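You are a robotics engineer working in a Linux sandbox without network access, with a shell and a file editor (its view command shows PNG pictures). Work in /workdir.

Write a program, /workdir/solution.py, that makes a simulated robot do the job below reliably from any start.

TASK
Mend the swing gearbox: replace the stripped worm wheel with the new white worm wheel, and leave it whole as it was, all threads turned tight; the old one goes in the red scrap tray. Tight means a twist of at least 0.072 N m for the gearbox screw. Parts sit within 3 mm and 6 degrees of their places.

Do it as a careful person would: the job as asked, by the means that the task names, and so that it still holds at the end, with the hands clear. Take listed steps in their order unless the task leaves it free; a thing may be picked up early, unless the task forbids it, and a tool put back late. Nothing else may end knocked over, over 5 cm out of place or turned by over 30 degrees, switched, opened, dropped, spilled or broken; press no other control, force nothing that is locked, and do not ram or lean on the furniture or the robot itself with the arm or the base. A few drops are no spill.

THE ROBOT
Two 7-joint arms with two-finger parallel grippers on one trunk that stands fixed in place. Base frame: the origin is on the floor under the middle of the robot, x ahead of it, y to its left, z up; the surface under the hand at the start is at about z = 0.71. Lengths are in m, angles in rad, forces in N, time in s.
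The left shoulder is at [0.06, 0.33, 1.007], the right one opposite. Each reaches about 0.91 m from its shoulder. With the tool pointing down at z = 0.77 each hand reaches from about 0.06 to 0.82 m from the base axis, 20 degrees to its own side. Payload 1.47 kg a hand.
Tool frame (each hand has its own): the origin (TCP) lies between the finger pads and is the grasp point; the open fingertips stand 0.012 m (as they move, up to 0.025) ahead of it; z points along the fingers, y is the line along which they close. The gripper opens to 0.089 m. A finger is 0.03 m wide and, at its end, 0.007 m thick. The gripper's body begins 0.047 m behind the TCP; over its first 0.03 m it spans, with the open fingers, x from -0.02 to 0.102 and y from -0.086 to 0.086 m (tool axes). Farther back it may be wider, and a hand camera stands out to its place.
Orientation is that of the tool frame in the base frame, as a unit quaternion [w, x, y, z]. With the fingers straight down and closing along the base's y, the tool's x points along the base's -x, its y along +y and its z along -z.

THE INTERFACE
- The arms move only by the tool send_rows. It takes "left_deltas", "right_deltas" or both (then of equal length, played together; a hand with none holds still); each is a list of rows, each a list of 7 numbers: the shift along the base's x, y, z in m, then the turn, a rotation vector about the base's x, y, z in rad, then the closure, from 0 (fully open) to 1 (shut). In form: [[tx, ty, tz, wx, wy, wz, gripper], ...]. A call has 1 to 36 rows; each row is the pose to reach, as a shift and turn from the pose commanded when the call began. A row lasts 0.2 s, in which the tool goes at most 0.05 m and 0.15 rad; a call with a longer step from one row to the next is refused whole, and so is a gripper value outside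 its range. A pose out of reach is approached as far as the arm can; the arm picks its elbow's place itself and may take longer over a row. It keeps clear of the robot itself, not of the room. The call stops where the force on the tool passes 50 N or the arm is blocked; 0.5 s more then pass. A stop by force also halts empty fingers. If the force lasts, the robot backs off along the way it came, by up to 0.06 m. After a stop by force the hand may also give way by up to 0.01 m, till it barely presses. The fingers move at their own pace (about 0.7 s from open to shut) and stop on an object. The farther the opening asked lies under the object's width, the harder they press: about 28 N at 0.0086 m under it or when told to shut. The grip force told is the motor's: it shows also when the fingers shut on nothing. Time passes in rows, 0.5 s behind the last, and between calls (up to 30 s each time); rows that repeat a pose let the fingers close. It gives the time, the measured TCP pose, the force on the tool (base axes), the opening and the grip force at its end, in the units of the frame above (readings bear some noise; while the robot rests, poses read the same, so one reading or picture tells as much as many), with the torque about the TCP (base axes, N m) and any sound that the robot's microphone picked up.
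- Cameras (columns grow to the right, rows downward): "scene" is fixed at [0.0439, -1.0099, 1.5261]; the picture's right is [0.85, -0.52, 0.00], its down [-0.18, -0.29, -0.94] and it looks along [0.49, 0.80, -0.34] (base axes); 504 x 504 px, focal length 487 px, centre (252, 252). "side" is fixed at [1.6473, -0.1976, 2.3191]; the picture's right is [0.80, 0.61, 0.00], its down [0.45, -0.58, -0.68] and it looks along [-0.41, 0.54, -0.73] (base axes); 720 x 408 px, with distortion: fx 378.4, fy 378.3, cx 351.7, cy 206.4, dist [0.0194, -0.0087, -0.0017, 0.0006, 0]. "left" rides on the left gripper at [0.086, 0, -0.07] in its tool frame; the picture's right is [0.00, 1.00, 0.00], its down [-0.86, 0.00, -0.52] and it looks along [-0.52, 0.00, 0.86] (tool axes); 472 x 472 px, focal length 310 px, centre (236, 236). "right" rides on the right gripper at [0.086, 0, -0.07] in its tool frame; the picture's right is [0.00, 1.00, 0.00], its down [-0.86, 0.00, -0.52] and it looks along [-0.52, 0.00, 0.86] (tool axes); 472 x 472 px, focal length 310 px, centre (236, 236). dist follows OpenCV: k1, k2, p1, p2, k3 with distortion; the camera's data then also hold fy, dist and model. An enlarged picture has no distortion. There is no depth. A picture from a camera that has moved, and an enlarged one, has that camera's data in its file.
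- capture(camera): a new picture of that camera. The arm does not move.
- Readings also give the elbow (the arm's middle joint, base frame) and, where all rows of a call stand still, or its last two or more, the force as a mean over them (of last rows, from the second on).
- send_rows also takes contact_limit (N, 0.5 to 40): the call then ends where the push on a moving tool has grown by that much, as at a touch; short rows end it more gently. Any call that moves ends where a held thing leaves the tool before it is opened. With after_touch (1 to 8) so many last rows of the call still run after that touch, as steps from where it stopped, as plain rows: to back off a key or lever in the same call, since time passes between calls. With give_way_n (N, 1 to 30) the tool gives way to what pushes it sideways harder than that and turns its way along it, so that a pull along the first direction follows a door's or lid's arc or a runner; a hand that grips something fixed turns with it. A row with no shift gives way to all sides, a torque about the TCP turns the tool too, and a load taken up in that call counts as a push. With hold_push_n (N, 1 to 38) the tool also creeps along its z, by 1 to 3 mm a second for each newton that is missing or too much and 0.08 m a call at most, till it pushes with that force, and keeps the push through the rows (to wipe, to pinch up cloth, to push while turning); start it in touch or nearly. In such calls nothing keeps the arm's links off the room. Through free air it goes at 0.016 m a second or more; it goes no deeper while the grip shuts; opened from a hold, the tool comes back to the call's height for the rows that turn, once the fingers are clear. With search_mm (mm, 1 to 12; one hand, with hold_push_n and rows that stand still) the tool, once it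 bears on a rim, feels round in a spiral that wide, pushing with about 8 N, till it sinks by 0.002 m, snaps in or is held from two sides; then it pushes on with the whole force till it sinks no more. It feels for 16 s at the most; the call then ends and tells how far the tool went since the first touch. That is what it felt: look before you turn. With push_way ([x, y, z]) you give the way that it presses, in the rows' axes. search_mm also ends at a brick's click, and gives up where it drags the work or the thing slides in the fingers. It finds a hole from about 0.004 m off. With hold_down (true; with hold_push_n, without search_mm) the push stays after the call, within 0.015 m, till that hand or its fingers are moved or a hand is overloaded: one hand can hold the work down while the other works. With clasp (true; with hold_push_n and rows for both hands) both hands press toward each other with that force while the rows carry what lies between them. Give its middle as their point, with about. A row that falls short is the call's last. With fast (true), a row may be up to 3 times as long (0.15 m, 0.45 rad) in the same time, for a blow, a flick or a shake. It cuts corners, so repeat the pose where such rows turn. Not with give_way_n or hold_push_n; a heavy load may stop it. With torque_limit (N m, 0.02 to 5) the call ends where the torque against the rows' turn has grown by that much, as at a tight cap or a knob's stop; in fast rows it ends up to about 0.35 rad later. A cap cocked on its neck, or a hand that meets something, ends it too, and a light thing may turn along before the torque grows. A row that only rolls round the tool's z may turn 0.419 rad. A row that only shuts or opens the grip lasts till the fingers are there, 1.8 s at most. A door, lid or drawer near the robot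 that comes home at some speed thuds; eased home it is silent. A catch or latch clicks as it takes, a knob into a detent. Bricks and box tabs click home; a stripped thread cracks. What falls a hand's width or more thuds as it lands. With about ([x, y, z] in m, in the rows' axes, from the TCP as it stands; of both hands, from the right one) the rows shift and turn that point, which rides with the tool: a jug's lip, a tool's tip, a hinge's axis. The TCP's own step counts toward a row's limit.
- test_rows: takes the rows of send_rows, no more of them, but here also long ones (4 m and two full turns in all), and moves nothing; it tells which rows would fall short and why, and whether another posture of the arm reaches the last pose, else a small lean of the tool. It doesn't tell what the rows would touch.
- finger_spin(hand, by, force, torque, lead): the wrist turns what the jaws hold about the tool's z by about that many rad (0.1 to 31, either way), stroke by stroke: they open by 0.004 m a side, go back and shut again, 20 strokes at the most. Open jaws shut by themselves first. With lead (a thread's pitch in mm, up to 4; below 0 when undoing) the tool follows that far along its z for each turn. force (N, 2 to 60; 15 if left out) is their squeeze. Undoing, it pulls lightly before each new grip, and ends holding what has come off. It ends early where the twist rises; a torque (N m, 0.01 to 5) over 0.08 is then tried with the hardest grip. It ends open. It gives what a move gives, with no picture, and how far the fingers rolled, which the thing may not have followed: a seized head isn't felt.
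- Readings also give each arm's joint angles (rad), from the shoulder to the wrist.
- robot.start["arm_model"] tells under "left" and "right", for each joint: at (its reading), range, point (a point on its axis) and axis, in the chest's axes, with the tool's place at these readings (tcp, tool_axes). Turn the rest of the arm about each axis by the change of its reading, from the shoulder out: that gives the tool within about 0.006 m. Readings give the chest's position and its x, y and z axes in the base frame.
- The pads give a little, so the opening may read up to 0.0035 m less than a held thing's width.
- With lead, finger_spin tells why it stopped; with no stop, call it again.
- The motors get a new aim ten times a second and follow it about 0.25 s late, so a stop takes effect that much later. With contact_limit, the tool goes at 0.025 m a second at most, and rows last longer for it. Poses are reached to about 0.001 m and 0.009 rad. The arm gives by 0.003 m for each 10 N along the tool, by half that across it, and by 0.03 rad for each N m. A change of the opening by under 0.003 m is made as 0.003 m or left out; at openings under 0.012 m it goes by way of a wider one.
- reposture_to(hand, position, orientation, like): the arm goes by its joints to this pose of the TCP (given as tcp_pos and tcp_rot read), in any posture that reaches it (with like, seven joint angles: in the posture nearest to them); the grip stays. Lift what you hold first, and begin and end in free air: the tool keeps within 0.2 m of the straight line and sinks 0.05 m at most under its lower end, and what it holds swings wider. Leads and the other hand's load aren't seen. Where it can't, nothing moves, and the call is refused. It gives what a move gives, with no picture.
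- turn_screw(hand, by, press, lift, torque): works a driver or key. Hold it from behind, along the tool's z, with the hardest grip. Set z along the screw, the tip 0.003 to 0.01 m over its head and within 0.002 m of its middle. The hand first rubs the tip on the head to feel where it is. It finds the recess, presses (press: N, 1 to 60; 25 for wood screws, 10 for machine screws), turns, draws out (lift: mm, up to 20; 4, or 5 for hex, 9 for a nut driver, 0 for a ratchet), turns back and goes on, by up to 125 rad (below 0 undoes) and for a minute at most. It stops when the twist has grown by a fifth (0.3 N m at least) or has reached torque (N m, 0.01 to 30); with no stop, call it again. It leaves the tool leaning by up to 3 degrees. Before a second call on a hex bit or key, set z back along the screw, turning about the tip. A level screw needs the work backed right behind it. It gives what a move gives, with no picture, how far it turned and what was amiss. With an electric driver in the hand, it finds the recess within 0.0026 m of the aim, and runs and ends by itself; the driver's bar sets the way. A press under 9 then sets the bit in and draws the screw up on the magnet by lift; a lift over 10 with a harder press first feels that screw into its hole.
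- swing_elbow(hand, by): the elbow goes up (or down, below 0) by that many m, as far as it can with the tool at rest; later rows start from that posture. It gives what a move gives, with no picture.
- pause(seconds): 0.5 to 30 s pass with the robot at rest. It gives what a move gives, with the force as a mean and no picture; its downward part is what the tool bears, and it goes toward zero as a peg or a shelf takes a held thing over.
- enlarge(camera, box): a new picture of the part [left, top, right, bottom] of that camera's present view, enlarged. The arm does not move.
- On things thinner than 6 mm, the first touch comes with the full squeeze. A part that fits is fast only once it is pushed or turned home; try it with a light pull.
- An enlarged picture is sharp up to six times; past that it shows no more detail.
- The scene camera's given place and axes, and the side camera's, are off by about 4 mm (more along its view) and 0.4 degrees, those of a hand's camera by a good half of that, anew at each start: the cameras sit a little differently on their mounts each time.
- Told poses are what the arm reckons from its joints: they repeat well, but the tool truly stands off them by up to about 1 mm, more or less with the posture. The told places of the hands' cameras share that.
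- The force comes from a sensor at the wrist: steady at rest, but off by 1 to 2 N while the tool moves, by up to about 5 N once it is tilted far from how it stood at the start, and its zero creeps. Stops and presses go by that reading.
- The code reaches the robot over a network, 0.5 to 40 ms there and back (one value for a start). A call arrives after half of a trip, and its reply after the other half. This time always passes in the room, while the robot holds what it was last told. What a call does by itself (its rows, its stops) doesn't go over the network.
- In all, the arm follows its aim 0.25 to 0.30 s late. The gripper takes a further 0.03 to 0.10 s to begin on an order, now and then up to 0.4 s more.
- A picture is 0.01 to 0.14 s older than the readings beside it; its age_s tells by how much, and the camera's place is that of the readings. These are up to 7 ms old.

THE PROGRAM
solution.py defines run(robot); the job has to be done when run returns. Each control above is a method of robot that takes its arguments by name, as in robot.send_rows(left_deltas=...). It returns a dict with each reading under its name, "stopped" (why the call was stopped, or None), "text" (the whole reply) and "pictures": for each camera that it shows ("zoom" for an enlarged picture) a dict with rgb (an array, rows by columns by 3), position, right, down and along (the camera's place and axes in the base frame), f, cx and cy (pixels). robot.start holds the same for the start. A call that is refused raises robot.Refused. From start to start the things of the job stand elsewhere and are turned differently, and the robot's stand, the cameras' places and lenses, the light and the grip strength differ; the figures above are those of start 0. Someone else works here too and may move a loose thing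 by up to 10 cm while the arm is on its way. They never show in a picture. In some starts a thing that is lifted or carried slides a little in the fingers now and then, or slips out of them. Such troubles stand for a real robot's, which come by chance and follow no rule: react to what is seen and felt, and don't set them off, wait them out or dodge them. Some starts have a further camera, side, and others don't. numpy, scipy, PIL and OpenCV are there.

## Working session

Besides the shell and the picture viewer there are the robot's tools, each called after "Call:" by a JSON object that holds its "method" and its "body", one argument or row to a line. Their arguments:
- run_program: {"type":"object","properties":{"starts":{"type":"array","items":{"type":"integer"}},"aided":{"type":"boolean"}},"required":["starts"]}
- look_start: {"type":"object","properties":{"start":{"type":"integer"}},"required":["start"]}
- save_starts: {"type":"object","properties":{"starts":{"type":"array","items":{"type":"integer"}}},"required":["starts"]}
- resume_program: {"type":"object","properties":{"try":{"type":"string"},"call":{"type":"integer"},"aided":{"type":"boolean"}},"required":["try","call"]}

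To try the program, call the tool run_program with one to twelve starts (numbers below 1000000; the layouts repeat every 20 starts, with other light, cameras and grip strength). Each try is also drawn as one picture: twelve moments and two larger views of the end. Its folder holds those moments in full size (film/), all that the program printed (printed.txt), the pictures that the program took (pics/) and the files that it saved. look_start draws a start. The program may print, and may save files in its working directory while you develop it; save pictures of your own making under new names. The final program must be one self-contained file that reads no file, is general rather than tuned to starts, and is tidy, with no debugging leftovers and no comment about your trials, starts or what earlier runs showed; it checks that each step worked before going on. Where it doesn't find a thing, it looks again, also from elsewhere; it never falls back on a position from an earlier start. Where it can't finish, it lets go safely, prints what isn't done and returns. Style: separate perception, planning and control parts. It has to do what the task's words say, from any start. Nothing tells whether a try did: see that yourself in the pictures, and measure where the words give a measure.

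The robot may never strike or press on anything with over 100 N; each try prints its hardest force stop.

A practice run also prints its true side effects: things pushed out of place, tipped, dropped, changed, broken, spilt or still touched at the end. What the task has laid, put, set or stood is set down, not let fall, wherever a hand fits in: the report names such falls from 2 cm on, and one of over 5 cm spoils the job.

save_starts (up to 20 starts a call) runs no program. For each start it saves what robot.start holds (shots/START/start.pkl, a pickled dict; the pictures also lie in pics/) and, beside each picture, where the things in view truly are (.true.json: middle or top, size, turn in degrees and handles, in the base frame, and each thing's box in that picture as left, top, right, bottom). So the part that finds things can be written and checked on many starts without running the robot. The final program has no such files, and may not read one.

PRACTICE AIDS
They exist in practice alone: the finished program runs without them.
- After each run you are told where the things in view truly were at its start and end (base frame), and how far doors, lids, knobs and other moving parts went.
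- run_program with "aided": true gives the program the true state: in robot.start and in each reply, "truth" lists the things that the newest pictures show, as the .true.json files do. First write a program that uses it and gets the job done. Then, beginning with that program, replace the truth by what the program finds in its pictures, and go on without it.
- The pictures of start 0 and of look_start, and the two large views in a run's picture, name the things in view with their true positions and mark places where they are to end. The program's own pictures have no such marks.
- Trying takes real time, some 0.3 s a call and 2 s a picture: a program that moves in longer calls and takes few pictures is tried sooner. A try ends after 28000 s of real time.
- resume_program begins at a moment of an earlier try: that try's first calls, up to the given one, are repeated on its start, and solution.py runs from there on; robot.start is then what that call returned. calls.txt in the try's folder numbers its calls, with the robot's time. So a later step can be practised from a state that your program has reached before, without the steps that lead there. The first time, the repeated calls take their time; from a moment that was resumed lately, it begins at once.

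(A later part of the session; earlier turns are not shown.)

```bash
cd /workdir; mkdir -p tools tmp; cat > tools/summ.py <<'E'
import json,glob,pickle,sys
for s in range(20):
    d=pickle.load(open(f'shots/{s}/start.pkl','rb'))
    th={}
    for f in glob.glob(f'shots/{s}/pics/*.true.json'):
        for t in json.load(open(f))['things']:
            th[(t['name'],tuple(t.get('centre',t.get('top'))))]=t
    print('==',s,d['left_tcp_pos'],d['right_tcp_pos'],d['left_tcp_rot'],d['chest position'],list(d['pictures']), d['pictures']['left']['f'],d['pictures']['left']['rgb'].shape)
    for k in sorted(th):
        t=th[k]; print('   ',k[0],k[1],t.get('size'),t.get('yaw'),t.get('foot_top_z'),t.get('handles',''))
E
python3 tools/summ.py
```

```text
== 0 [0.4577, 0.0687, 1.0314] [0.4626, -0.33, 1.0258] [0.0, 0.0, 1.0, 0.0] [0.0001, 0.0001, 1.007] ['scene', 'right', 'left', 'side'] 309.5 (472, 472, 3)
    black gearbox cover (0.498, -0.151, 0.788) [0.078, 0.076, 0.031] -88.0 [0.773, 0.804] 
    blue screwdriver (0.467, -0.34, 0.733) [0.204, 0.034, 0.031] -90.0 [0.718, 0.749] [[0.467, -0.284, 0.733]]
    copper wire (0.63, 0.333, 0.718) None None None 
    cream pull knob (0.498, -0.151, 0.823) [0.022, 0.022, 0.026] -88.0 [0.81, 0.836] 
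    gear board (0.515, -0.34, 0.721) [0.225, 0.16, 0.022] -90.0 [0.71, 0.732] 
    gear scrap (0.509, 0.087, 0.714) [0.104, 0.104] -80.0 None 
    gearbox leaflet (0.706, -0.098, 0.844) [0.42, 0.193, 0.265] -90.0 [0.711, 0.976] 
    gearbox screw (0.466, -0.122, 0.773) [0.009, 0.009, 0.015] -88.0 [0.765, 0.78] 
    gearbox screw (0.468, -0.182, 0.773) [0.009, 0.009, 0.015] -88.0 [0.765, 0.78] 
    gearbox screw (0.53, -0.18, 0.773) [0.009, 0.009, 0.015] -88.0 [0.765, 0.78] 
    pedestal fan motor (0.497, -0.101, 0.766) [0.2, 0.11, 0.112] -88.0 [0.71, 0.822] 
    red scrap tray (0.509, 0.087, 0.722) [0.11, 0.11, 0.025] -80.0 [0.71, 0.735] 
    white worm wheel (0.536, -0.286, 0.736) [0.029, 0.029, 0.036] 135.0 [0.718, 0.754] 
== 1 [0.4016, 0.2302, 1.0333] [0.4401, -0.1413, 0.997] [0.0, 0.0, 1.0, 0.0] [-0.0, 0.0001, 1.007] ['scene', 'right', 'left', 'side'] 309.5 (472, 472, 3)
    black gearbox cover (0.665, -0.005, 0.788) [0.078, 0.076, 0.031] -90.0 [0.773, 0.804] 
    blue screwdriver (0.612, -0.187, 0.733) [0.204, 0.034, 0.031] -88.0 [0.718, 0.749] [[0.61, -0.131, 0.733]]
    cream pull knob (0.665, -0.005, 0.823) [0.022, 0.022, 0.026] -90.0 [0.81, 0.836] 
    gear board (0.66, -0.186, 0.721) [0.225, 0.16, 0.022] -88.0 [0.71, 0.732] 
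    gear scrap (0.676, 0.24, 0.714) [0.104, 0.104] -76.0 None 
    gearbox screw (0.634, -0.035, 0.773) [0.009, 0.009, 0.015] -90.0 [0.765, 0.78] 
    gearbox screw (0.696, -0.035, 0.773) [0.009, 0.009, 0.015] -90.0 [0.765, 0.78] 
    pedestal fan motor (0.665, 0.045, 0.766) [0.2, 0.11, 0.112] -90.0 [0.71, 0.822] 
    red scrap tray (0.676, 0.24, 0.722) [0.11, 0.11, 0.025] -76.0 [0.71, 0.735] 
    white worm wheel (0.717, -0.14, 0.736) [0.029, 0.029, 0.036] 73.0 [0.718, 0.754] 
== 2 [0.4219, 0.1915, 1.0524] [0.4289, -0.1738, 1.0707] [0.0, -0.001, 1.0, 0.0] [0.0001, -0.0002, 1.007] ['scene', 'right', 'left', 'side'] 309.5 (472, 472, 3)
    black gearbox cover (0.528, -0.041, 0.788) [0.078, 0.076, 0.031] -91.0 [0.773, 0.804] 
    blue screwdriver (0.567, -0.24, 0.733) [0.204, 0.034, 0.031] -90.0 [0.718, 0.749] [[0.567, -0.184, 0.733]]
    cream pull knob (0.528, -0.041, 0.823) [0.022, 0.022, 0.026] -91.0 [0.81, 0.836] 
    gear board (0.615, -0.24, 0.721) [0.225, 0.16, 0.022] -90.0 [0.71, 0.732] 
    gear scrap (0.621, 0.181, 0.714) [0.104, 0.104] -91.0 None 
    gearbox screw (0.497, -0.071, 0.773) [0.009, 0.009, 0.015] -91.0 [0.765, 0.78] 
    gearbox screw (0.498, -0.011, 0.773) [0.009, 0.009, 0.015] -91.0 [0.765, 0.78] 
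    gearbox screw (0.559, -0.072, 0.773) [0.009, 0.009, 0.015] -91.0 [0.765, 0.78] 
    pedestal fan motor (0.529, 0.009, 0.766) [0.2, 0.11, 0.112] -91.0 [0.71, 0.822] 
    red scrap tray (0.621, 0.181, 0.722) [0.11, 0.11, 0.025] -91.0 [0.71, 0.735] 
    white worm wheel (0.673, -0.203, 0.736) [0.029, 0.029, 0.036] -73.0 [0.718, 0.754] 
== 3 [0.3834, 0.0806, 1.0632] [0.5028, -0.288, 0.9915] [0.0, -0.001, 1.0, 0.0] [-0.0001, 0.0001, 1.007] ['scene', 'right', 'left', 'side'] 309.5 (472, 472, 3)
    black gearbox cover (0.464, -0.148, 0.788) [0.078, 0.076, 0.031] -83.0 [0.773, 0.804] 
    blue screwdriver (0.564, -0.341, 0.733) [0.204, 0.034, 0.031] -90.0 [0.718, 0.749] [[0.564, -0.285, 0.733]]
    cream pull knob (0.464, -0.148, 0.823) [0.022, 0.022, 0.026] -83.0 [0.81, 0.836] 
    gear board (0.612, -0.342, 0.721) [0.225, 0.16, 0.022] -90.0 [0.71, 0.732] 
    gear scrap (0.612, 0.05, 0.714) [0.104, 0.104] -91.0 None 
    gearbox leaflet (0.806, -0.098, 0.844) [0.42, 0.193, 0.265] -90.0 [0.711, 0.976] 
    gearbox screw (0.43, -0.122, 0.773) [0.009, 0.009, 0.015] -83.0 [0.765, 0.78] 
    gearbox screw (0.437, -0.181, 0.773) [0.009, 0.009, 0.015] -83.0 [0.765, 0.78] 
    gearbox screw (0.499, -0.174, 0.773) [0.009, 0.009, 0.015] -83.0 [0.765, 0.78] 
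    pedestal fan motor (0.458, -0.098, 0.766) [0.2, 0.11, 0.112] -83.0 [0.71, 0.822] 
    red scrap tray (0.612, 0.05, 0.722) [0.11, 0.11, 0.025] -91.0 [0.71, 0.735] 
    white worm wheel (0.616, -0.312, 0.736) [0.029, 0.029, 0.036] 158.0 [0.718, 0.754] 
== 4 [0.4541, 0.0901, 1.0345] [0.4811, -0.2534, 0.9762] [0.0, 0.0, 1.0, 0.0] [-0.0001, 0.0001, 1.0069] ['scene', 'right', 'left', 'side'] 309.5 (472, 472, 3)
    black gearbox cover (0.464, -0.101, 0.788) [0.078, 0.076, 0.031] -97.0 [0.773, 0.804] 
    blue screwdriver (0.467, -0.29, 0.733) [0.204, 0.034, 0.031] -90.0 [0.718, 0.749] [[0.467, -0.234, 0.733]]
    cream pull knob (0.464, -0.101, 0.823) [0.022, 0.022, 0.026] -97.0 [0.81, 0.836] 
    gear board (0.515, -0.29, 0.721) [0.225, 0.16, 0.022] -90.0 [0.71, 0.732] 
    gear scrap (0.523, 0.143, 0.714) [0.104, 0.104] -90.0 None 
    gearbox leaflet (0.706, -0.048, 0.844) [0.42, 0.193, 0.265] -90.0 [0.711, 0.976] 
    gearbox screw (0.429, -0.128, 0.773) [0.009, 0.009, 0.015] -97.0 [0.765, 0.78] 
    gearbox screw (0.436, -0.068, 0.773) [0.009, 0.009, 0.015] -97.0 [0.765, 0.78] 
    gearbox screw (0.491, -0.135, 0.773) [0.009, 0.009, 0.015] -97.0 [0.765, 0.78] 
    pedestal fan motor (0.469, -0.052, 0.766) [0.2, 0.11, 0.112] -97.0 [0.71, 0.822] 
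    red scrap tray (0.523, 0.143, 0.722) [0.11, 0.11, 0.025] -90.0 [0.71, 0.735] 
    white worm wheel (0.53, -0.282, 0.736) [0.029, 0.029, 0.036] -29.0 [0.718, 0.754] 
== 5 [0.4164, 0.2647, 1.0324] [0.4283, -0.1757, 1.0599] [0.0, -0.003, 1.0, 0.001] [-0.0001, -0.0001, 1.0069] ['scene', 'right', 'left', 'side'] 309.5 (472, 472, 3)
    black gearbox cover (0.534, 0.001, 0.788) [0.078, 0.076, 0.031] -95.0 [0.773, 0.804] 
    blue screwdriver (0.561, -0.203, 0.733) [0.204, 0.034, 0.031] -92.0 [0.718, 0.749] [[0.563, -0.147, 0.733]]
    cream pull knob (0.534, 0.001, 0.823) [0.022, 0.022, 0.026] -95.0 [0.81, 0.836] 
    gear board (0.609, -0.205, 0.721) [0.225, 0.16, 0.022] -92.0 [0.71, 0.732] 
    gear scrap (0.624, 0.239, 0.714) [0.104, 0.104] -79.0 None 
    gearbox screw (0.5, -0.026, 0.773) [0.009, 0.009, 0.015] -95.0 [0.765, 0.78] 
    gearbox screw (0.506, 0.033, 0.773) [0.009, 0.009, 0.015] -95.0 [0.765, 0.78] 
    gearbox screw (0.562, -0.032, 0.773) [0.009, 0.009, 0.015] -95.0 [0.765, 0.78] 
    pedestal fan motor (0.538, 0.051, 0.766) [0.2, 0.11, 0.112] -95.0 [0.71, 0.822] 
    red scrap tray (0.624, 0.239, 0.722) [0.11, 0.11, 0.025] -79.0 [0.71, 0.735] 
    white worm wheel (0.61, -0.142, 0.736) [0.029, 0.029, 0.036] -1.0 [0.718, 0.754] 
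== 6 [0.381, 0.0883, 1.0706] [0.4122, -0.211, 1.0817] [-0.001, 0.001, 1.0, -0.001] [0.0001, 0.0002, 1.0071] ['scene', 'right', 'left', 'side'] 309.5 (472, 472, 3)
    black gearbox cover (0.502, -0.108, 0.788) [0.078, 0.076, 0.031] -91.0 [0.773, 0.804] 
    blue screwdriver (0.467, -0.29, 0.733) [0.204, 0.034, 0.031] -90.0 [0.718, 0.749] [[0.467, -0.234, 0.733]]
    cream pull knob (0.502, -0.108, 0.823) [0.022, 0.022, 0.026] -91.0 [0.81, 0.836] 
    gear board (0.515, -0.29, 0.721) [0.225, 0.16, 0.022] -90.0 [0.71, 0.732] 
    gear scrap (0.525, 0.121, 0.714) [0.104, 0.104] -87.0 None 
    gearbox leaflet (0.706, -0.048, 0.844) [0.42, 0.193, 0.265] -90.0 [0.711, 0.976] 
    gearbox screw (0.47, -0.137, 0.773) [0.009, 0.009, 0.015] -91.0 [0.765, 0.78] 
    gearbox screw (0.472, -0.077, 0.773) [0.009, 0.009, 0.015] -91.0 [0.765, 0.78] 
    gearbox screw (0.532, -0.138, 0.773) [0.009, 0.009, 0.015] -91.0 [0.765, 0.78] 
    pedestal fan motor (0.503, -0.058, 0.766) [0.2, 0.11, 0.112] -91.0 [0.71, 0.822] 
    red scrap tray (0.525, 0.121, 0.722) [0.11, 0.11, 0.025] -87.0 [0.71, 0.735] 
    white worm wheel (0.524, -0.291, 0.736) [0.029, 0.029, 0.036] 8.0 [0.718, 0.754] 
== 7 [0.4112, 0.2131, 1.0283] [0.4414, -0.1387, 1.0145] [0.0, -0.001, 1.0, 0.0] [-0.0001, 0.0001, 1.0072] ['scene', 'right', 'left', 'side'] 309.5 (472, 472, 3)
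    black gearbox cover (0.501, -0.05, 0.788) [0.078, 0.076, 0.031] -88.0 [0.773, 0.804] 
    blue screwdriver (0.567, -0.24, 0.733) [0.204, 0.034, 0.031] -90.0 [0.718, 0.749] [[0.567, -0.184, 0.733]]
    cream pull knob (0.501, -0.05, 0.823) [0.022, 0.022, 0.026] -88.0 [0.81, 0.836] 
    gear board (0.615, -0.24, 0.721) [0.225, 0.16, 0.022] -90.0 [0.71, 0.732] 
    gear scrap (0.611, 0.193, 0.714) [0.104, 0.104] -81.0 None 
    gearbox leaflet (0.806, 0.002, 0.844) [0.42, 0.193, 0.265] -90.0 [0.711, 0.976] 
    gearbox screw (0.469, -0.022, 0.773) [0.009, 0.009, 0.015] -88.0 [0.765, 0.78] 
    gearbox screw (0.471, -0.082, 0.773) [0.009, 0.009, 0.015] -88.0 [0.765, 0.78] 
    gearbox screw (0.533, -0.079, 0.773) [0.009, 0.009, 0.015] -88.0 [0.765, 0.78] 
    pedestal fan motor (0.499, 0.0, 0.766) [0.2, 0.11, 0.112] -88.0 [0.71, 0.822] 
    red scrap tray (0.611, 0.193, 0.722) [0.11, 0.11, 0.025] -81.0 [0.71, 0.735] 
    white worm wheel (0.616, -0.232, 0.736) [0.029, 0.029, 0.036] -180.0 [0.718, 0.754] 
== 8 [0.4715, 0.2012, 0.9912] [0.5855, -0.2896, 0.993] [0.0, 0.0, 1.0, 0.0] [-0.0, -0.0, 1.0069] ['scene', 'right', 'left', 'side'] 309.5 (472, 472, 3)
    black gearbox cover (0.499, -0.08, 0.788) [0.078, 0.076, 0.031] -42.0 [0.773, 0.804] 
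    blue screwdriver (0.464, -0.298, 0.733) [0.204, 0.034, 0.031] -89.0 [0.718, 0.749] [[0.462, -0.241, 0.733]]
    copper wire (0.63, 0.383, 0.718) None None None 
    cream pull knob (0.499, -0.08, 0.823) [0.022, 0.022, 0.026] -42.0 [0.81, 0.836] 
    gear board (0.512, -0.296, 0.721) [0.225, 0.16, 0.022] -89.0 [0.71, 0.732] 
    gear scrap (0.515, 0.133, 0.714) [0.104, 0.104] -90.0 None 
    gearbox leaflet (0.706, -0.048, 0.844) [0.42, 0.193, 0.265] -90.0 [0.711, 0.976] 
    gearbox screw (0.501, -0.123, 0.773) [0.009, 0.009, 0.015] -42.0 [0.765, 0.78] 
    pedestal fan motor (0.462, -0.046, 0.766) [0.2, 0.11, 0.112] -42.0 [0.71, 0.822] 
    red scrap tray (0.515, 0.133, 0.722) [0.11, 0.11, 0.025] -90.0 [0.71, 0.735] 
    white worm wheel (0.529, -0.261, 0.736) [0.029, 0.029, 0.036] 18.0 [0.718, 0.754] 
== 9 [0.4296, 0.1727, 1.049] [0.4638, -0.195, 0.9797] [0.0, -0.002, 1.0, -0.003] [0.0001, 0.0, 1.0069] ['scene', 'right', 'left', 'side'] 309.5 (472, 472, 3)
    black gearbox cover (0.472, -0.093, 0.788) [0.078, 0.076, 0.031] -94.0 [0.773, 0.804] 
    blue screwdriver (0.517, -0.29, 0.733) [0.204, 0.034, 0.031] -90.0 [0.718, 0.749] [[0.517, -0.234, 0.733]]
    cream pull knob (0.472, -0.093, 0.823) [0.022, 0.022, 0.026] -94.0 [0.81, 0.836] 
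    gear board (0.565, -0.29, 0.721) [0.225, 0.16, 0.022] -90.0 [0.71, 0.732] 
    gear scrap (0.568, 0.138, 0.714) [0.104, 0.104] -89.0 None 
    gearbox leaflet (0.756, -0.048, 0.844) [0.42, 0.193, 0.265] -90.0 [0.711, 0.976] 
    gearbox screw (0.439, -0.121, 0.773) [0.009, 0.009, 0.015] -94.0 [0.765, 0.78] 
    gearbox screw (0.443, -0.061, 0.773) [0.009, 0.009, 0.015] -94.0 [0.765, 0.78] 
    gearbox screw (0.501, -0.125, 0.773) [0.009, 0.009, 0.015] -94.0 [0.765, 0.78] 
    pedestal fan motor (0.475, -0.043, 0.766) [0.2, 0.11, 0.112] -94.0 [0.71, 0.822] 
    red scrap tray (0.568, 0.138, 0.722) [0.11, 0.11, 0.025] -89.0 [0.71, 0.735] 
    white worm wheel (0.569, -0.257, 0.736) [0.029, 0.029, 0.036] -99.0 [0.718, 0.754] 
== 10 [0.4308, 0.1688, 1.062] [0.3725, -0.1206, 1.073] [0.0, 0.001, 1.0, 0.0] [-0.0001, 0.0001, 1.0071] ['scene', 'right', 'left', 'side'] 309.5 (472, 472, 3)
    black gearbox cover (0.472, -0.056, 0.788) [0.078, 0.076, 0.031] -92.0 [0.773, 0.804] 
    blue screwdriver (0.467, -0.24, 0.733) [0.204, 0.034, 0.031] -90.0 [0.718, 0.749] [[0.467, -0.184, 0.733]]
    cream pull knob (0.472, -0.056, 0.823) [0.022, 0.022, 0.026] -92.0 [0.81, 0.836] 
    gear board (0.515, -0.24, 0.721) [0.225, 0.16, 0.022] -90.0 [0.71, 0.732] 
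    gear scrap (0.518, 0.199, 0.714) [0.104, 0.104] -90.0 None 
    gearbox leaflet (0.706, 0.002, 0.844) [0.42, 0.193, 0.265] -90.0 [0.711, 0.976] 
    gearbox screw (0.44, -0.085, 0.773) [0.009, 0.009, 0.015] -92.0 [0.765, 0.78] 
    gearbox screw (0.442, -0.025, 0.773) [0.009, 0.009, 0.015] -92.0 [0.765, 0.78] 
    gearbox screw (0.502, -0.087, 0.773) [0.009, 0.009, 0.015] -92.0 [0.765, 0.78] 
    pedestal fan motor (0.474, -0.006, 0.766) [0.2, 0.11, 0.112] -92.0 [0.71, 0.822] 
    red scrap tray (0.518, 0.199, 0.722) [0.11, 0.11, 0.025] -90.0 [0.71, 0.735] 
    white worm wheel (0.52, -0.265, 0.736) [0.029, 0.029, 0.036] 132.0 [0.718, 0.754] 
== 11 [0.452, 0.0985, 1.0167] [0.5029, -0.3016, 0.9934] [0.0, 0.0, 1.0, 0.0] [0.0001, -0.0001, 1.0072] ['scene', 'right', 'left', 'side'] 309.5 (472, 472, 3)
    black gearbox cover (0.396, -0.138, 0.788) [0.078, 0.076, 0.031] -136.0 [0.773, 0.804] 
    blue screwdriver (0.467, -0.34, 0.733) [0.204, 0.034, 0.031] -90.0 [0.718, 0.749] [[0.467, -0.284, 0.733]]
    copper wire (0.63, 0.333, 0.718) None None None 
    cream pull knob (0.396, -0.138, 0.823) [0.022, 0.022, 0.026] -136.0 [0.81, 0.836] 
    gear board (0.515, -0.34, 0.721) [0.225, 0.16, 0.022] -90.0 [0.71, 0.732] 
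    gear scrap (0.514, 0.107, 0.714) [0.104, 0.104] -83.0 None 
    gearbox leaflet (0.706, -0.098, 0.844) [0.42, 0.193, 0.265] -90.0 [0.711, 0.976] 
    gearbox screw (0.396, -0.182, 0.773) [0.009, 0.009, 0.015] -136.0 [0.765, 0.78] 
    gearbox screw (0.396, -0.095, 0.773) [0.009, 0.009, 0.015] -136.0 [0.765, 0.78] 
    pedestal fan motor (0.432, -0.104, 0.766) [0.2, 0.11, 0.112] -136.0 [0.71, 0.822] 
    red scrap tray (0.514, 0.107, 0.722) [0.11, 0.11, 0.025] -83.0 [0.71, 0.735] 
    white worm wheel (0.582, -0.362, 0.737) [0.029, 0.029, 0.036] -90.0 [0.717, 0.756] 
== 12 [0.4251, 0.1831, 1.0214] [0.5348, -0.3522, 0.9882] [0.0, 0.0, 1.0, -0.001] [-0.0001, -0.0002, 1.0069] ['scene', 'right', 'left', 'side'] 309.5 (472, 472, 3)
    black gearbox cover (0.608, -0.104, 0.788) [0.078, 0.076, 0.031] -92.0 [0.773, 0.804] 
    blue screwdriver (0.562, -0.295, 0.733) [0.204, 0.034, 0.031] -90.0 [0.718, 0.749] [[0.563, -0.239, 0.733]]
    cream pull knob (0.608, -0.104, 0.823) [0.022, 0.022, 0.026] -92.0 [0.81, 0.836] 
    gear board (0.61, -0.295, 0.721) [0.225, 0.16, 0.022] -90.0 [0.71, 0.732] 
    gear scrap (0.622, 0.143, 0.714) [0.104, 0.104] -85.0 None 
    gearbox leaflet (0.806, -0.048, 0.844) [0.42, 0.193, 0.265] -90.0 [0.711, 0.976] 
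    gearbox screw (0.575, -0.133, 0.773) [0.009, 0.009, 0.015] -92.0 [0.765, 0.78] 
    gearbox screw (0.578, -0.073, 0.773) [0.009, 0.009, 0.015] -92.0 [0.765, 0.78] 
    gearbox screw (0.637, -0.135, 0.773) [0.009, 0.009, 0.015] -92.0 [0.765, 0.78] 
    pedestal fan motor (0.61, -0.054, 0.766) [0.2, 0.11, 0.112] -92.0 [0.71, 0.822] 
    red scrap tray (0.622, 0.143, 0.722) [0.11, 0.11, 0.025] -85.0 [0.71, 0.735] 
    white worm wheel (0.667, -0.273, 0.736) [0.029, 0.029, 0.036] 34.0 [0.718, 0.754] 
== 13 [0.4068, 0.221, 1.075] [0.3672, -0.1355, 1.0826] [0.0, 0.0, 1.0, 0.0] [-0.0, 0.0001, 1.007] ['scene', 'right', 'left', 'side'] 309.5 (472, 472, 3)
    black gearbox cover (0.459, -0.002, 0.788) [0.078, 0.076, 0.031] -75.0 [0.773, 0.804] 
    blue screwdriver (0.467, -0.19, 0.733) [0.204, 0.034, 0.031] -90.0 [0.718, 0.749] [[0.467, -0.134, 0.733]]
    cream pull knob (0.459, -0.002, 0.823) [0.022, 0.022, 0.026] -75.0 [0.81, 0.836] 
    gear board (0.515, -0.19, 0.721) [0.225, 0.16, 0.022] -90.0 [0.71, 0.732] 
    gear scrap (0.515, 0.23, 0.714) [0.104, 0.104] -90.0 None 
    gearbox leaflet (0.706, 0.052, 0.844) [0.42, 0.193, 0.265] -90.0 [0.711, 0.976] 
    gearbox screw (0.421, 0.019, 0.773) [0.009, 0.009, 0.015] -75.0 [0.765, 0.78] 
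    gearbox screw (0.437, -0.038, 0.773) [0.009, 0.009, 0.015] -75.0 [0.765, 0.78] 
    gearbox screw (0.497, -0.023, 0.773) [0.009, 0.009, 0.015] -75.0 [0.765, 0.78] 
    pedestal fan motor (0.446, 0.047, 0.766) [0.2, 0.11, 0.112] -75.0 [0.71, 0.822] 
    red scrap tray (0.515, 0.23, 0.722) [0.11, 0.11, 0.025] -90.0 [0.71, 0.735] 
    white worm wheel (0.572, -0.187, 0.737) [0.029, 0.029, 0.036] -165.0 [0.716, 0.758] 
== 14 [0.4593, 0.0538, 0.9944] [0.4804, -0.3303, 0.9823] [-0.001, 0.0, 1.0, 0.0] [-0.0001, -0.0001, 1.0071] ['scene', 'right', 'left', 'side'] 309.5 (472, 472, 3)
    black gearbox cover (0.464, -0.144, 0.788) [0.078, 0.076, 0.031] -92.0 [0.773, 0.804] 
    blue screwdriver (0.467, -0.34, 0.733) [0.204, 0.034, 0.031] -90.0 [0.718, 0.749] [[0.467, -0.284, 0.733]]
    copper wire (0.63, 0.333, 0.718) None None None 
    cream pull knob (0.464, -0.144, 0.823) [0.022, 0.022, 0.026] -92.0 [0.81, 0.836] 
    gear board (0.515, -0.34, 0.721) [0.225, 0.16, 0.022] -90.0 [0.71, 0.732] 
    gear scrap (0.515, 0.109, 0.714) [0.104, 0.104] -95.0 None 
    gearbox leaflet (0.706, -0.098, 0.844) [0.42, 0.193, 0.265] -90.0 [0.711, 0.976] 
    gearbox screw (0.432, -0.173, 0.773) [0.009, 0.009, 0.015] -92.0 [0.765, 0.78] 
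    gearbox screw (0.434, -0.113, 0.773) [0.009, 0.009, 0.015] -92.0 [0.765, 0.78] 
    gearbox screw (0.494, -0.175, 0.773) [0.009, 0.009, 0.015] -92.0 [0.765, 0.78] 
    pedestal fan motor (0.465, -0.094, 0.766) [0.2, 0.11, 0.112] -92.0 [0.71, 0.822] 
    red scrap tray (0.515, 0.109, 0.722) [0.11, 0.11, 0.025] -95.0 [0.71, 0.735] 
    white worm wheel (0.574, -0.318, 0.736) [0.029, 0.029, 0.036] 109.0 [0.718, 0.754] 
== 15 [0.4201, 0.1938, 1.0285] [0.4397, -0.1451, 1.0371] [0.0, 0.0, 1.0, 0.0] [-0.0, 0.0001, 1.0071] ['scene', 'right', 'left', 'side'] 309.5 (472, 472, 3)
    black gearbox cover (0.532, -0.049, 0.788) [0.078, 0.076, 0.031] -92.0 [0.773, 0.804] 
    blue screwdriver (0.517, -0.24, 0.733) [0.204, 0.034, 0.031] -90.0 [0.718, 0.749] [[0.517, -0.184, 0.733]]
    cream pull knob (0.532, -0.049, 0.823) [0.022, 0.022, 0.026] -92.0 [0.81, 0.836] 
    gear board (0.565, -0.24, 0.721) [0.225, 0.16, 0.022] -90.0 [0.71, 0.732] 
    gear scrap (0.571, 0.191, 0.714) [0.104, 0.104] -93.0 None 
    gearbox leaflet (0.756, 0.002, 0.844) [0.42, 0.193, 0.265] -90.0 [0.711, 0.976] 
    gearbox screw (0.501, -0.078, 0.773) [0.009, 0.009, 0.015] -92.0 [0.765, 0.78] 
    gearbox screw (0.502, -0.018, 0.773) [0.009, 0.009, 0.015] -92.0 [0.765, 0.78] 
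    gearbox screw (0.563, -0.08, 0.773) [0.009, 0.009, 0.015] -92.0 [0.765, 0.78] 
    pedestal fan motor (0.534, 0.001, 0.766) [0.2, 0.11, 0.112] -92.0 [0.71, 0.822] 
    red scrap tray (0.571, 0.191, 0.722) [0.11, 0.11, 0.025] -93.0 [0.71, 0.735] 
    white worm wheel (0.62, -0.164, 0.736) [0.029, 0.029, 0.036] -34.0 [0.718, 0.754] 
== 16 [0.4594, 0.2414, 0.9883] [0.4319, -0.1674, 1.0338] [0.0, 0.0, 1.0, 0.0] [-0.0001, 0.0, 1.007] ['scene', 'right', 'left', 'side'] 309.5 (472, 472, 3)
    black gearbox cover (0.576, -0.052, 0.788) [0.078, 0.076, 0.031] -84.0 [0.773, 0.804] 
    blue screwdriver (0.567, -0.24, 0.733) [0.204, 0.034, 0.031] -90.0 [0.718, 0.749] [[0.567, -0.184, 0.733]]
    copper wire (0.73, 0.433, 0.718) None None None 
    cream pull knob (0.576, -0.052, 0.823) [0.022, 0.022, 0.026] -84.0 [0.81, 0.836] 
    gear board (0.615, -0.24, 0.721) [0.225, 0.16, 0.022] -90.0 [0.71, 0.732] 
    gear scrap (0.619, 0.181, 0.714) [0.104, 0.104] -88.0 None 
    gearbox screw (0.542, -0.026, 0.773) [0.009, 0.009, 0.015] -84.0 [0.765, 0.78] 
    gearbox screw (0.548, -0.085, 0.773) [0.009, 0.009, 0.015] -84.0 [0.765, 0.78] 
    gearbox screw (0.61, -0.079, 0.773) [0.009, 0.009, 0.015] -84.0 [0.765, 0.78] 
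    pedestal fan motor (0.57, -0.002, 0.766) [0.2, 0.11, 0.112] -84.0 [0.71, 0.822] 
    red scrap tray (0.619, 0.181, 0.722) [0.11, 0.11, 0.025] -88.0 [0.71, 0.735] 
    white worm wheel (0.661, -0.153, 0.736) [0.029, 0.029, 0.036] 6.0 [0.718, 0.754] 
== 17 [0.4307, 0.169, 1.0711] [0.427, -0.1774, 1.0164] [0.0, 0.0, 1.0, 0.001] [-0.0, -0.0001, 1.0069] ['scene', 'right', 'left', 'side'] 309.5 (472, 472, 3)
    black gearbox cover (0.41, -0.036, 0.788) [0.078, 0.076, 0.031] -73.0 [0.773, 0.804] 
    blue screwdriver (0.517, -0.29, 0.733) [0.204, 0.034, 0.031] -90.0 [0.718, 0.749] [[0.517, -0.234, 0.733]]
    cream pull knob (0.41, -0.036, 0.823) [0.022, 0.022, 0.026] -73.0 [0.81, 0.836] 
    gear board (0.565, -0.29, 0.721) [0.225, 0.16, 0.022] -90.0 [0.71, 0.732] 
    gear scrap (0.568, 0.102, 0.714) [0.104, 0.104] -83.0 None 
    gearbox leaflet (0.756, -0.048, 0.844) [0.42, 0.193, 0.265] -90.0 [0.711, 0.976] 
    gearbox screw (0.371, -0.016, 0.773) [0.009, 0.009, 0.015] -73.0 [0.765, 0.78] 
    gearbox screw (0.389, -0.074, 0.773) [0.009, 0.009, 0.015] -73.0 [0.765, 0.78] 
    gearbox screw (0.448, -0.055, 0.773) [0.009, 0.009, 0.015] -73.0 [0.765, 0.78] 
    pedestal fan motor (0.395, 0.012, 0.766) [0.2, 0.11, 0.112] -73.0 [0.71, 0.822] 
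    red scrap tray (0.568, 0.102, 0.722) [0.11, 0.11, 0.025] -83.0 [0.71, 0.735] 
    white worm wheel (0.595, -0.282, 0.736) [0.029, 0.029, 0.036] 104.0 [0.718, 0.755] 
== 18 [0.4661, 0.2604, 0.9941] [0.423, -0.1873, 1.0113] [0.001, 0.001, 1.0, 0.002] [0.0, -0.0, 1.007] ['scene', 'right', 'left', 'side'] 309.5 (472, 472, 3)
    black gearbox cover (0.349, -0.039, 0.788) [0.078, 0.076, 0.031] -136.0 [0.773, 0.804] 
    blue screwdriver (0.462, -0.246, 0.733) [0.204, 0.034, 0.031] -88.0 [0.718, 0.749] [[0.46, -0.189, 0.733]]
    copper wire (0.63, 0.433, 0.718) None None None 
    cream pull knob (0.349, -0.039, 0.823) [0.022, 0.022, 0.026] -136.0 [0.81, 0.836] 
    gear board (0.51, -0.244, 0.721) [0.225, 0.16, 0.022] -88.0 [0.71, 0.732] 
    gear scrap (0.519, 0.212, 0.714) [0.104, 0.104] -79.0 None 
    gearbox leaflet (0.706, 0.002, 0.844) [0.42, 0.193, 0.265] -90.0 [0.711, 0.976] 
    gearbox screw (0.306, -0.038, 0.773) [0.009, 0.009, 0.015] -136.0 [0.765, 0.78] 
    gearbox screw (0.349, -0.082, 0.773) [0.009, 0.009, 0.015] -136.0 [0.765, 0.78] 
    pedestal fan motor (0.385, -0.004, 0.766) [0.2, 0.11, 0.112] -136.0 [0.71, 0.822] 
    red scrap tray (0.519, 0.212, 0.722) [0.11, 0.11, 0.025] -79.0 [0.71, 0.735] 
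    white worm wheel (0.587, -0.253, 0.736) [0.029, 0.029, 0.036] -60.0 [0.718, 0.754] 
== 19 [0.5684, 0.2491, 0.9969] [0.4256, -0.1814, 1.0394] [0.0, 0.0, 1.0, 0.0] [0.0, 0.0, 1.0071] ['scene', 'right', 'left', 'side'] 309.5 (472, 472, 3)
    black gearbox cover (0.461, -0.051, 0.788) [0.078, 0.076, 0.031] -98.0 [0.773, 0.804] 
    blue screwdriver (0.467, -0.24, 0.733) [0.204, 0.034, 0.031] -90.0 [0.718, 0.749] [[0.467, -0.184, 0.733]]
    copper wire (0.63, 0.433, 0.718) None None None 
    cream pull knob (0.461, -0.051, 0.823) [0.022, 0.022, 0.026] -98.0 [0.81, 0.836] 
    gear board (0.515, -0.24, 0.721) [0.225, 0.16, 0.022] -90.0 [0.71, 0.732] 
    gear scrap (0.518, 0.206, 0.714) [0.104, 0.104] -87.0 None 
    gearbox leaflet (0.706, 0.002, 0.844) [0.42, 0.193, 0.265] -90.0 [0.711, 0.976] 
    gearbox screw (0.426, -0.076, 0.773) [0.009, 0.009, 0.015] -98.0 [0.765, 0.78] 
    gearbox screw (0.434, -0.017, 0.773) [0.009, 0.009, 0.015] -98.0 [0.765, 0.78] 
    gearbox screw (0.487, -0.085, 0.773) [0.009, 0.009, 0.015] -98.0 [0.765, 0.78] 
    pedestal fan motor (0.468, -0.002, 0.766) [0.2, 0.11, 0.112] -98.0 [0.71, 0.822] 
    red scrap tray (0.518, 0.206, 0.722) [0.11, 0.11, 0.025] -87.0 [0.71, 0.735] 
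    white worm wheel (0.579, -0.221, 0.736) [0.029, 0.029, 0.036] 12.0 [0.718, 0.754] 
    work cloth (0.878, 0.193, 0.711) None None None 
```

```bash
cd /workdir; cat > tools/mont.py <<'E'
import cv2,numpy as np,sys
for g in range(4):
    rows=[]
    for s in range(g*5,g*5+5):
        ims=[cv2.resize(cv2.imread(f'shots/{s}/pics/000_{c}.png'),(400,400)) for c in ('right','left','scene')]
        im=np.vstack(ims); cv2.putText(im,str(s),(5,25),0,1,(0,255,255),2); rows.append(im)
    cv2.imwrite(f'tmp/m{g}.png',np.hstack(rows))
E
python3 tools/mont.py
```

```text
(no output)
```

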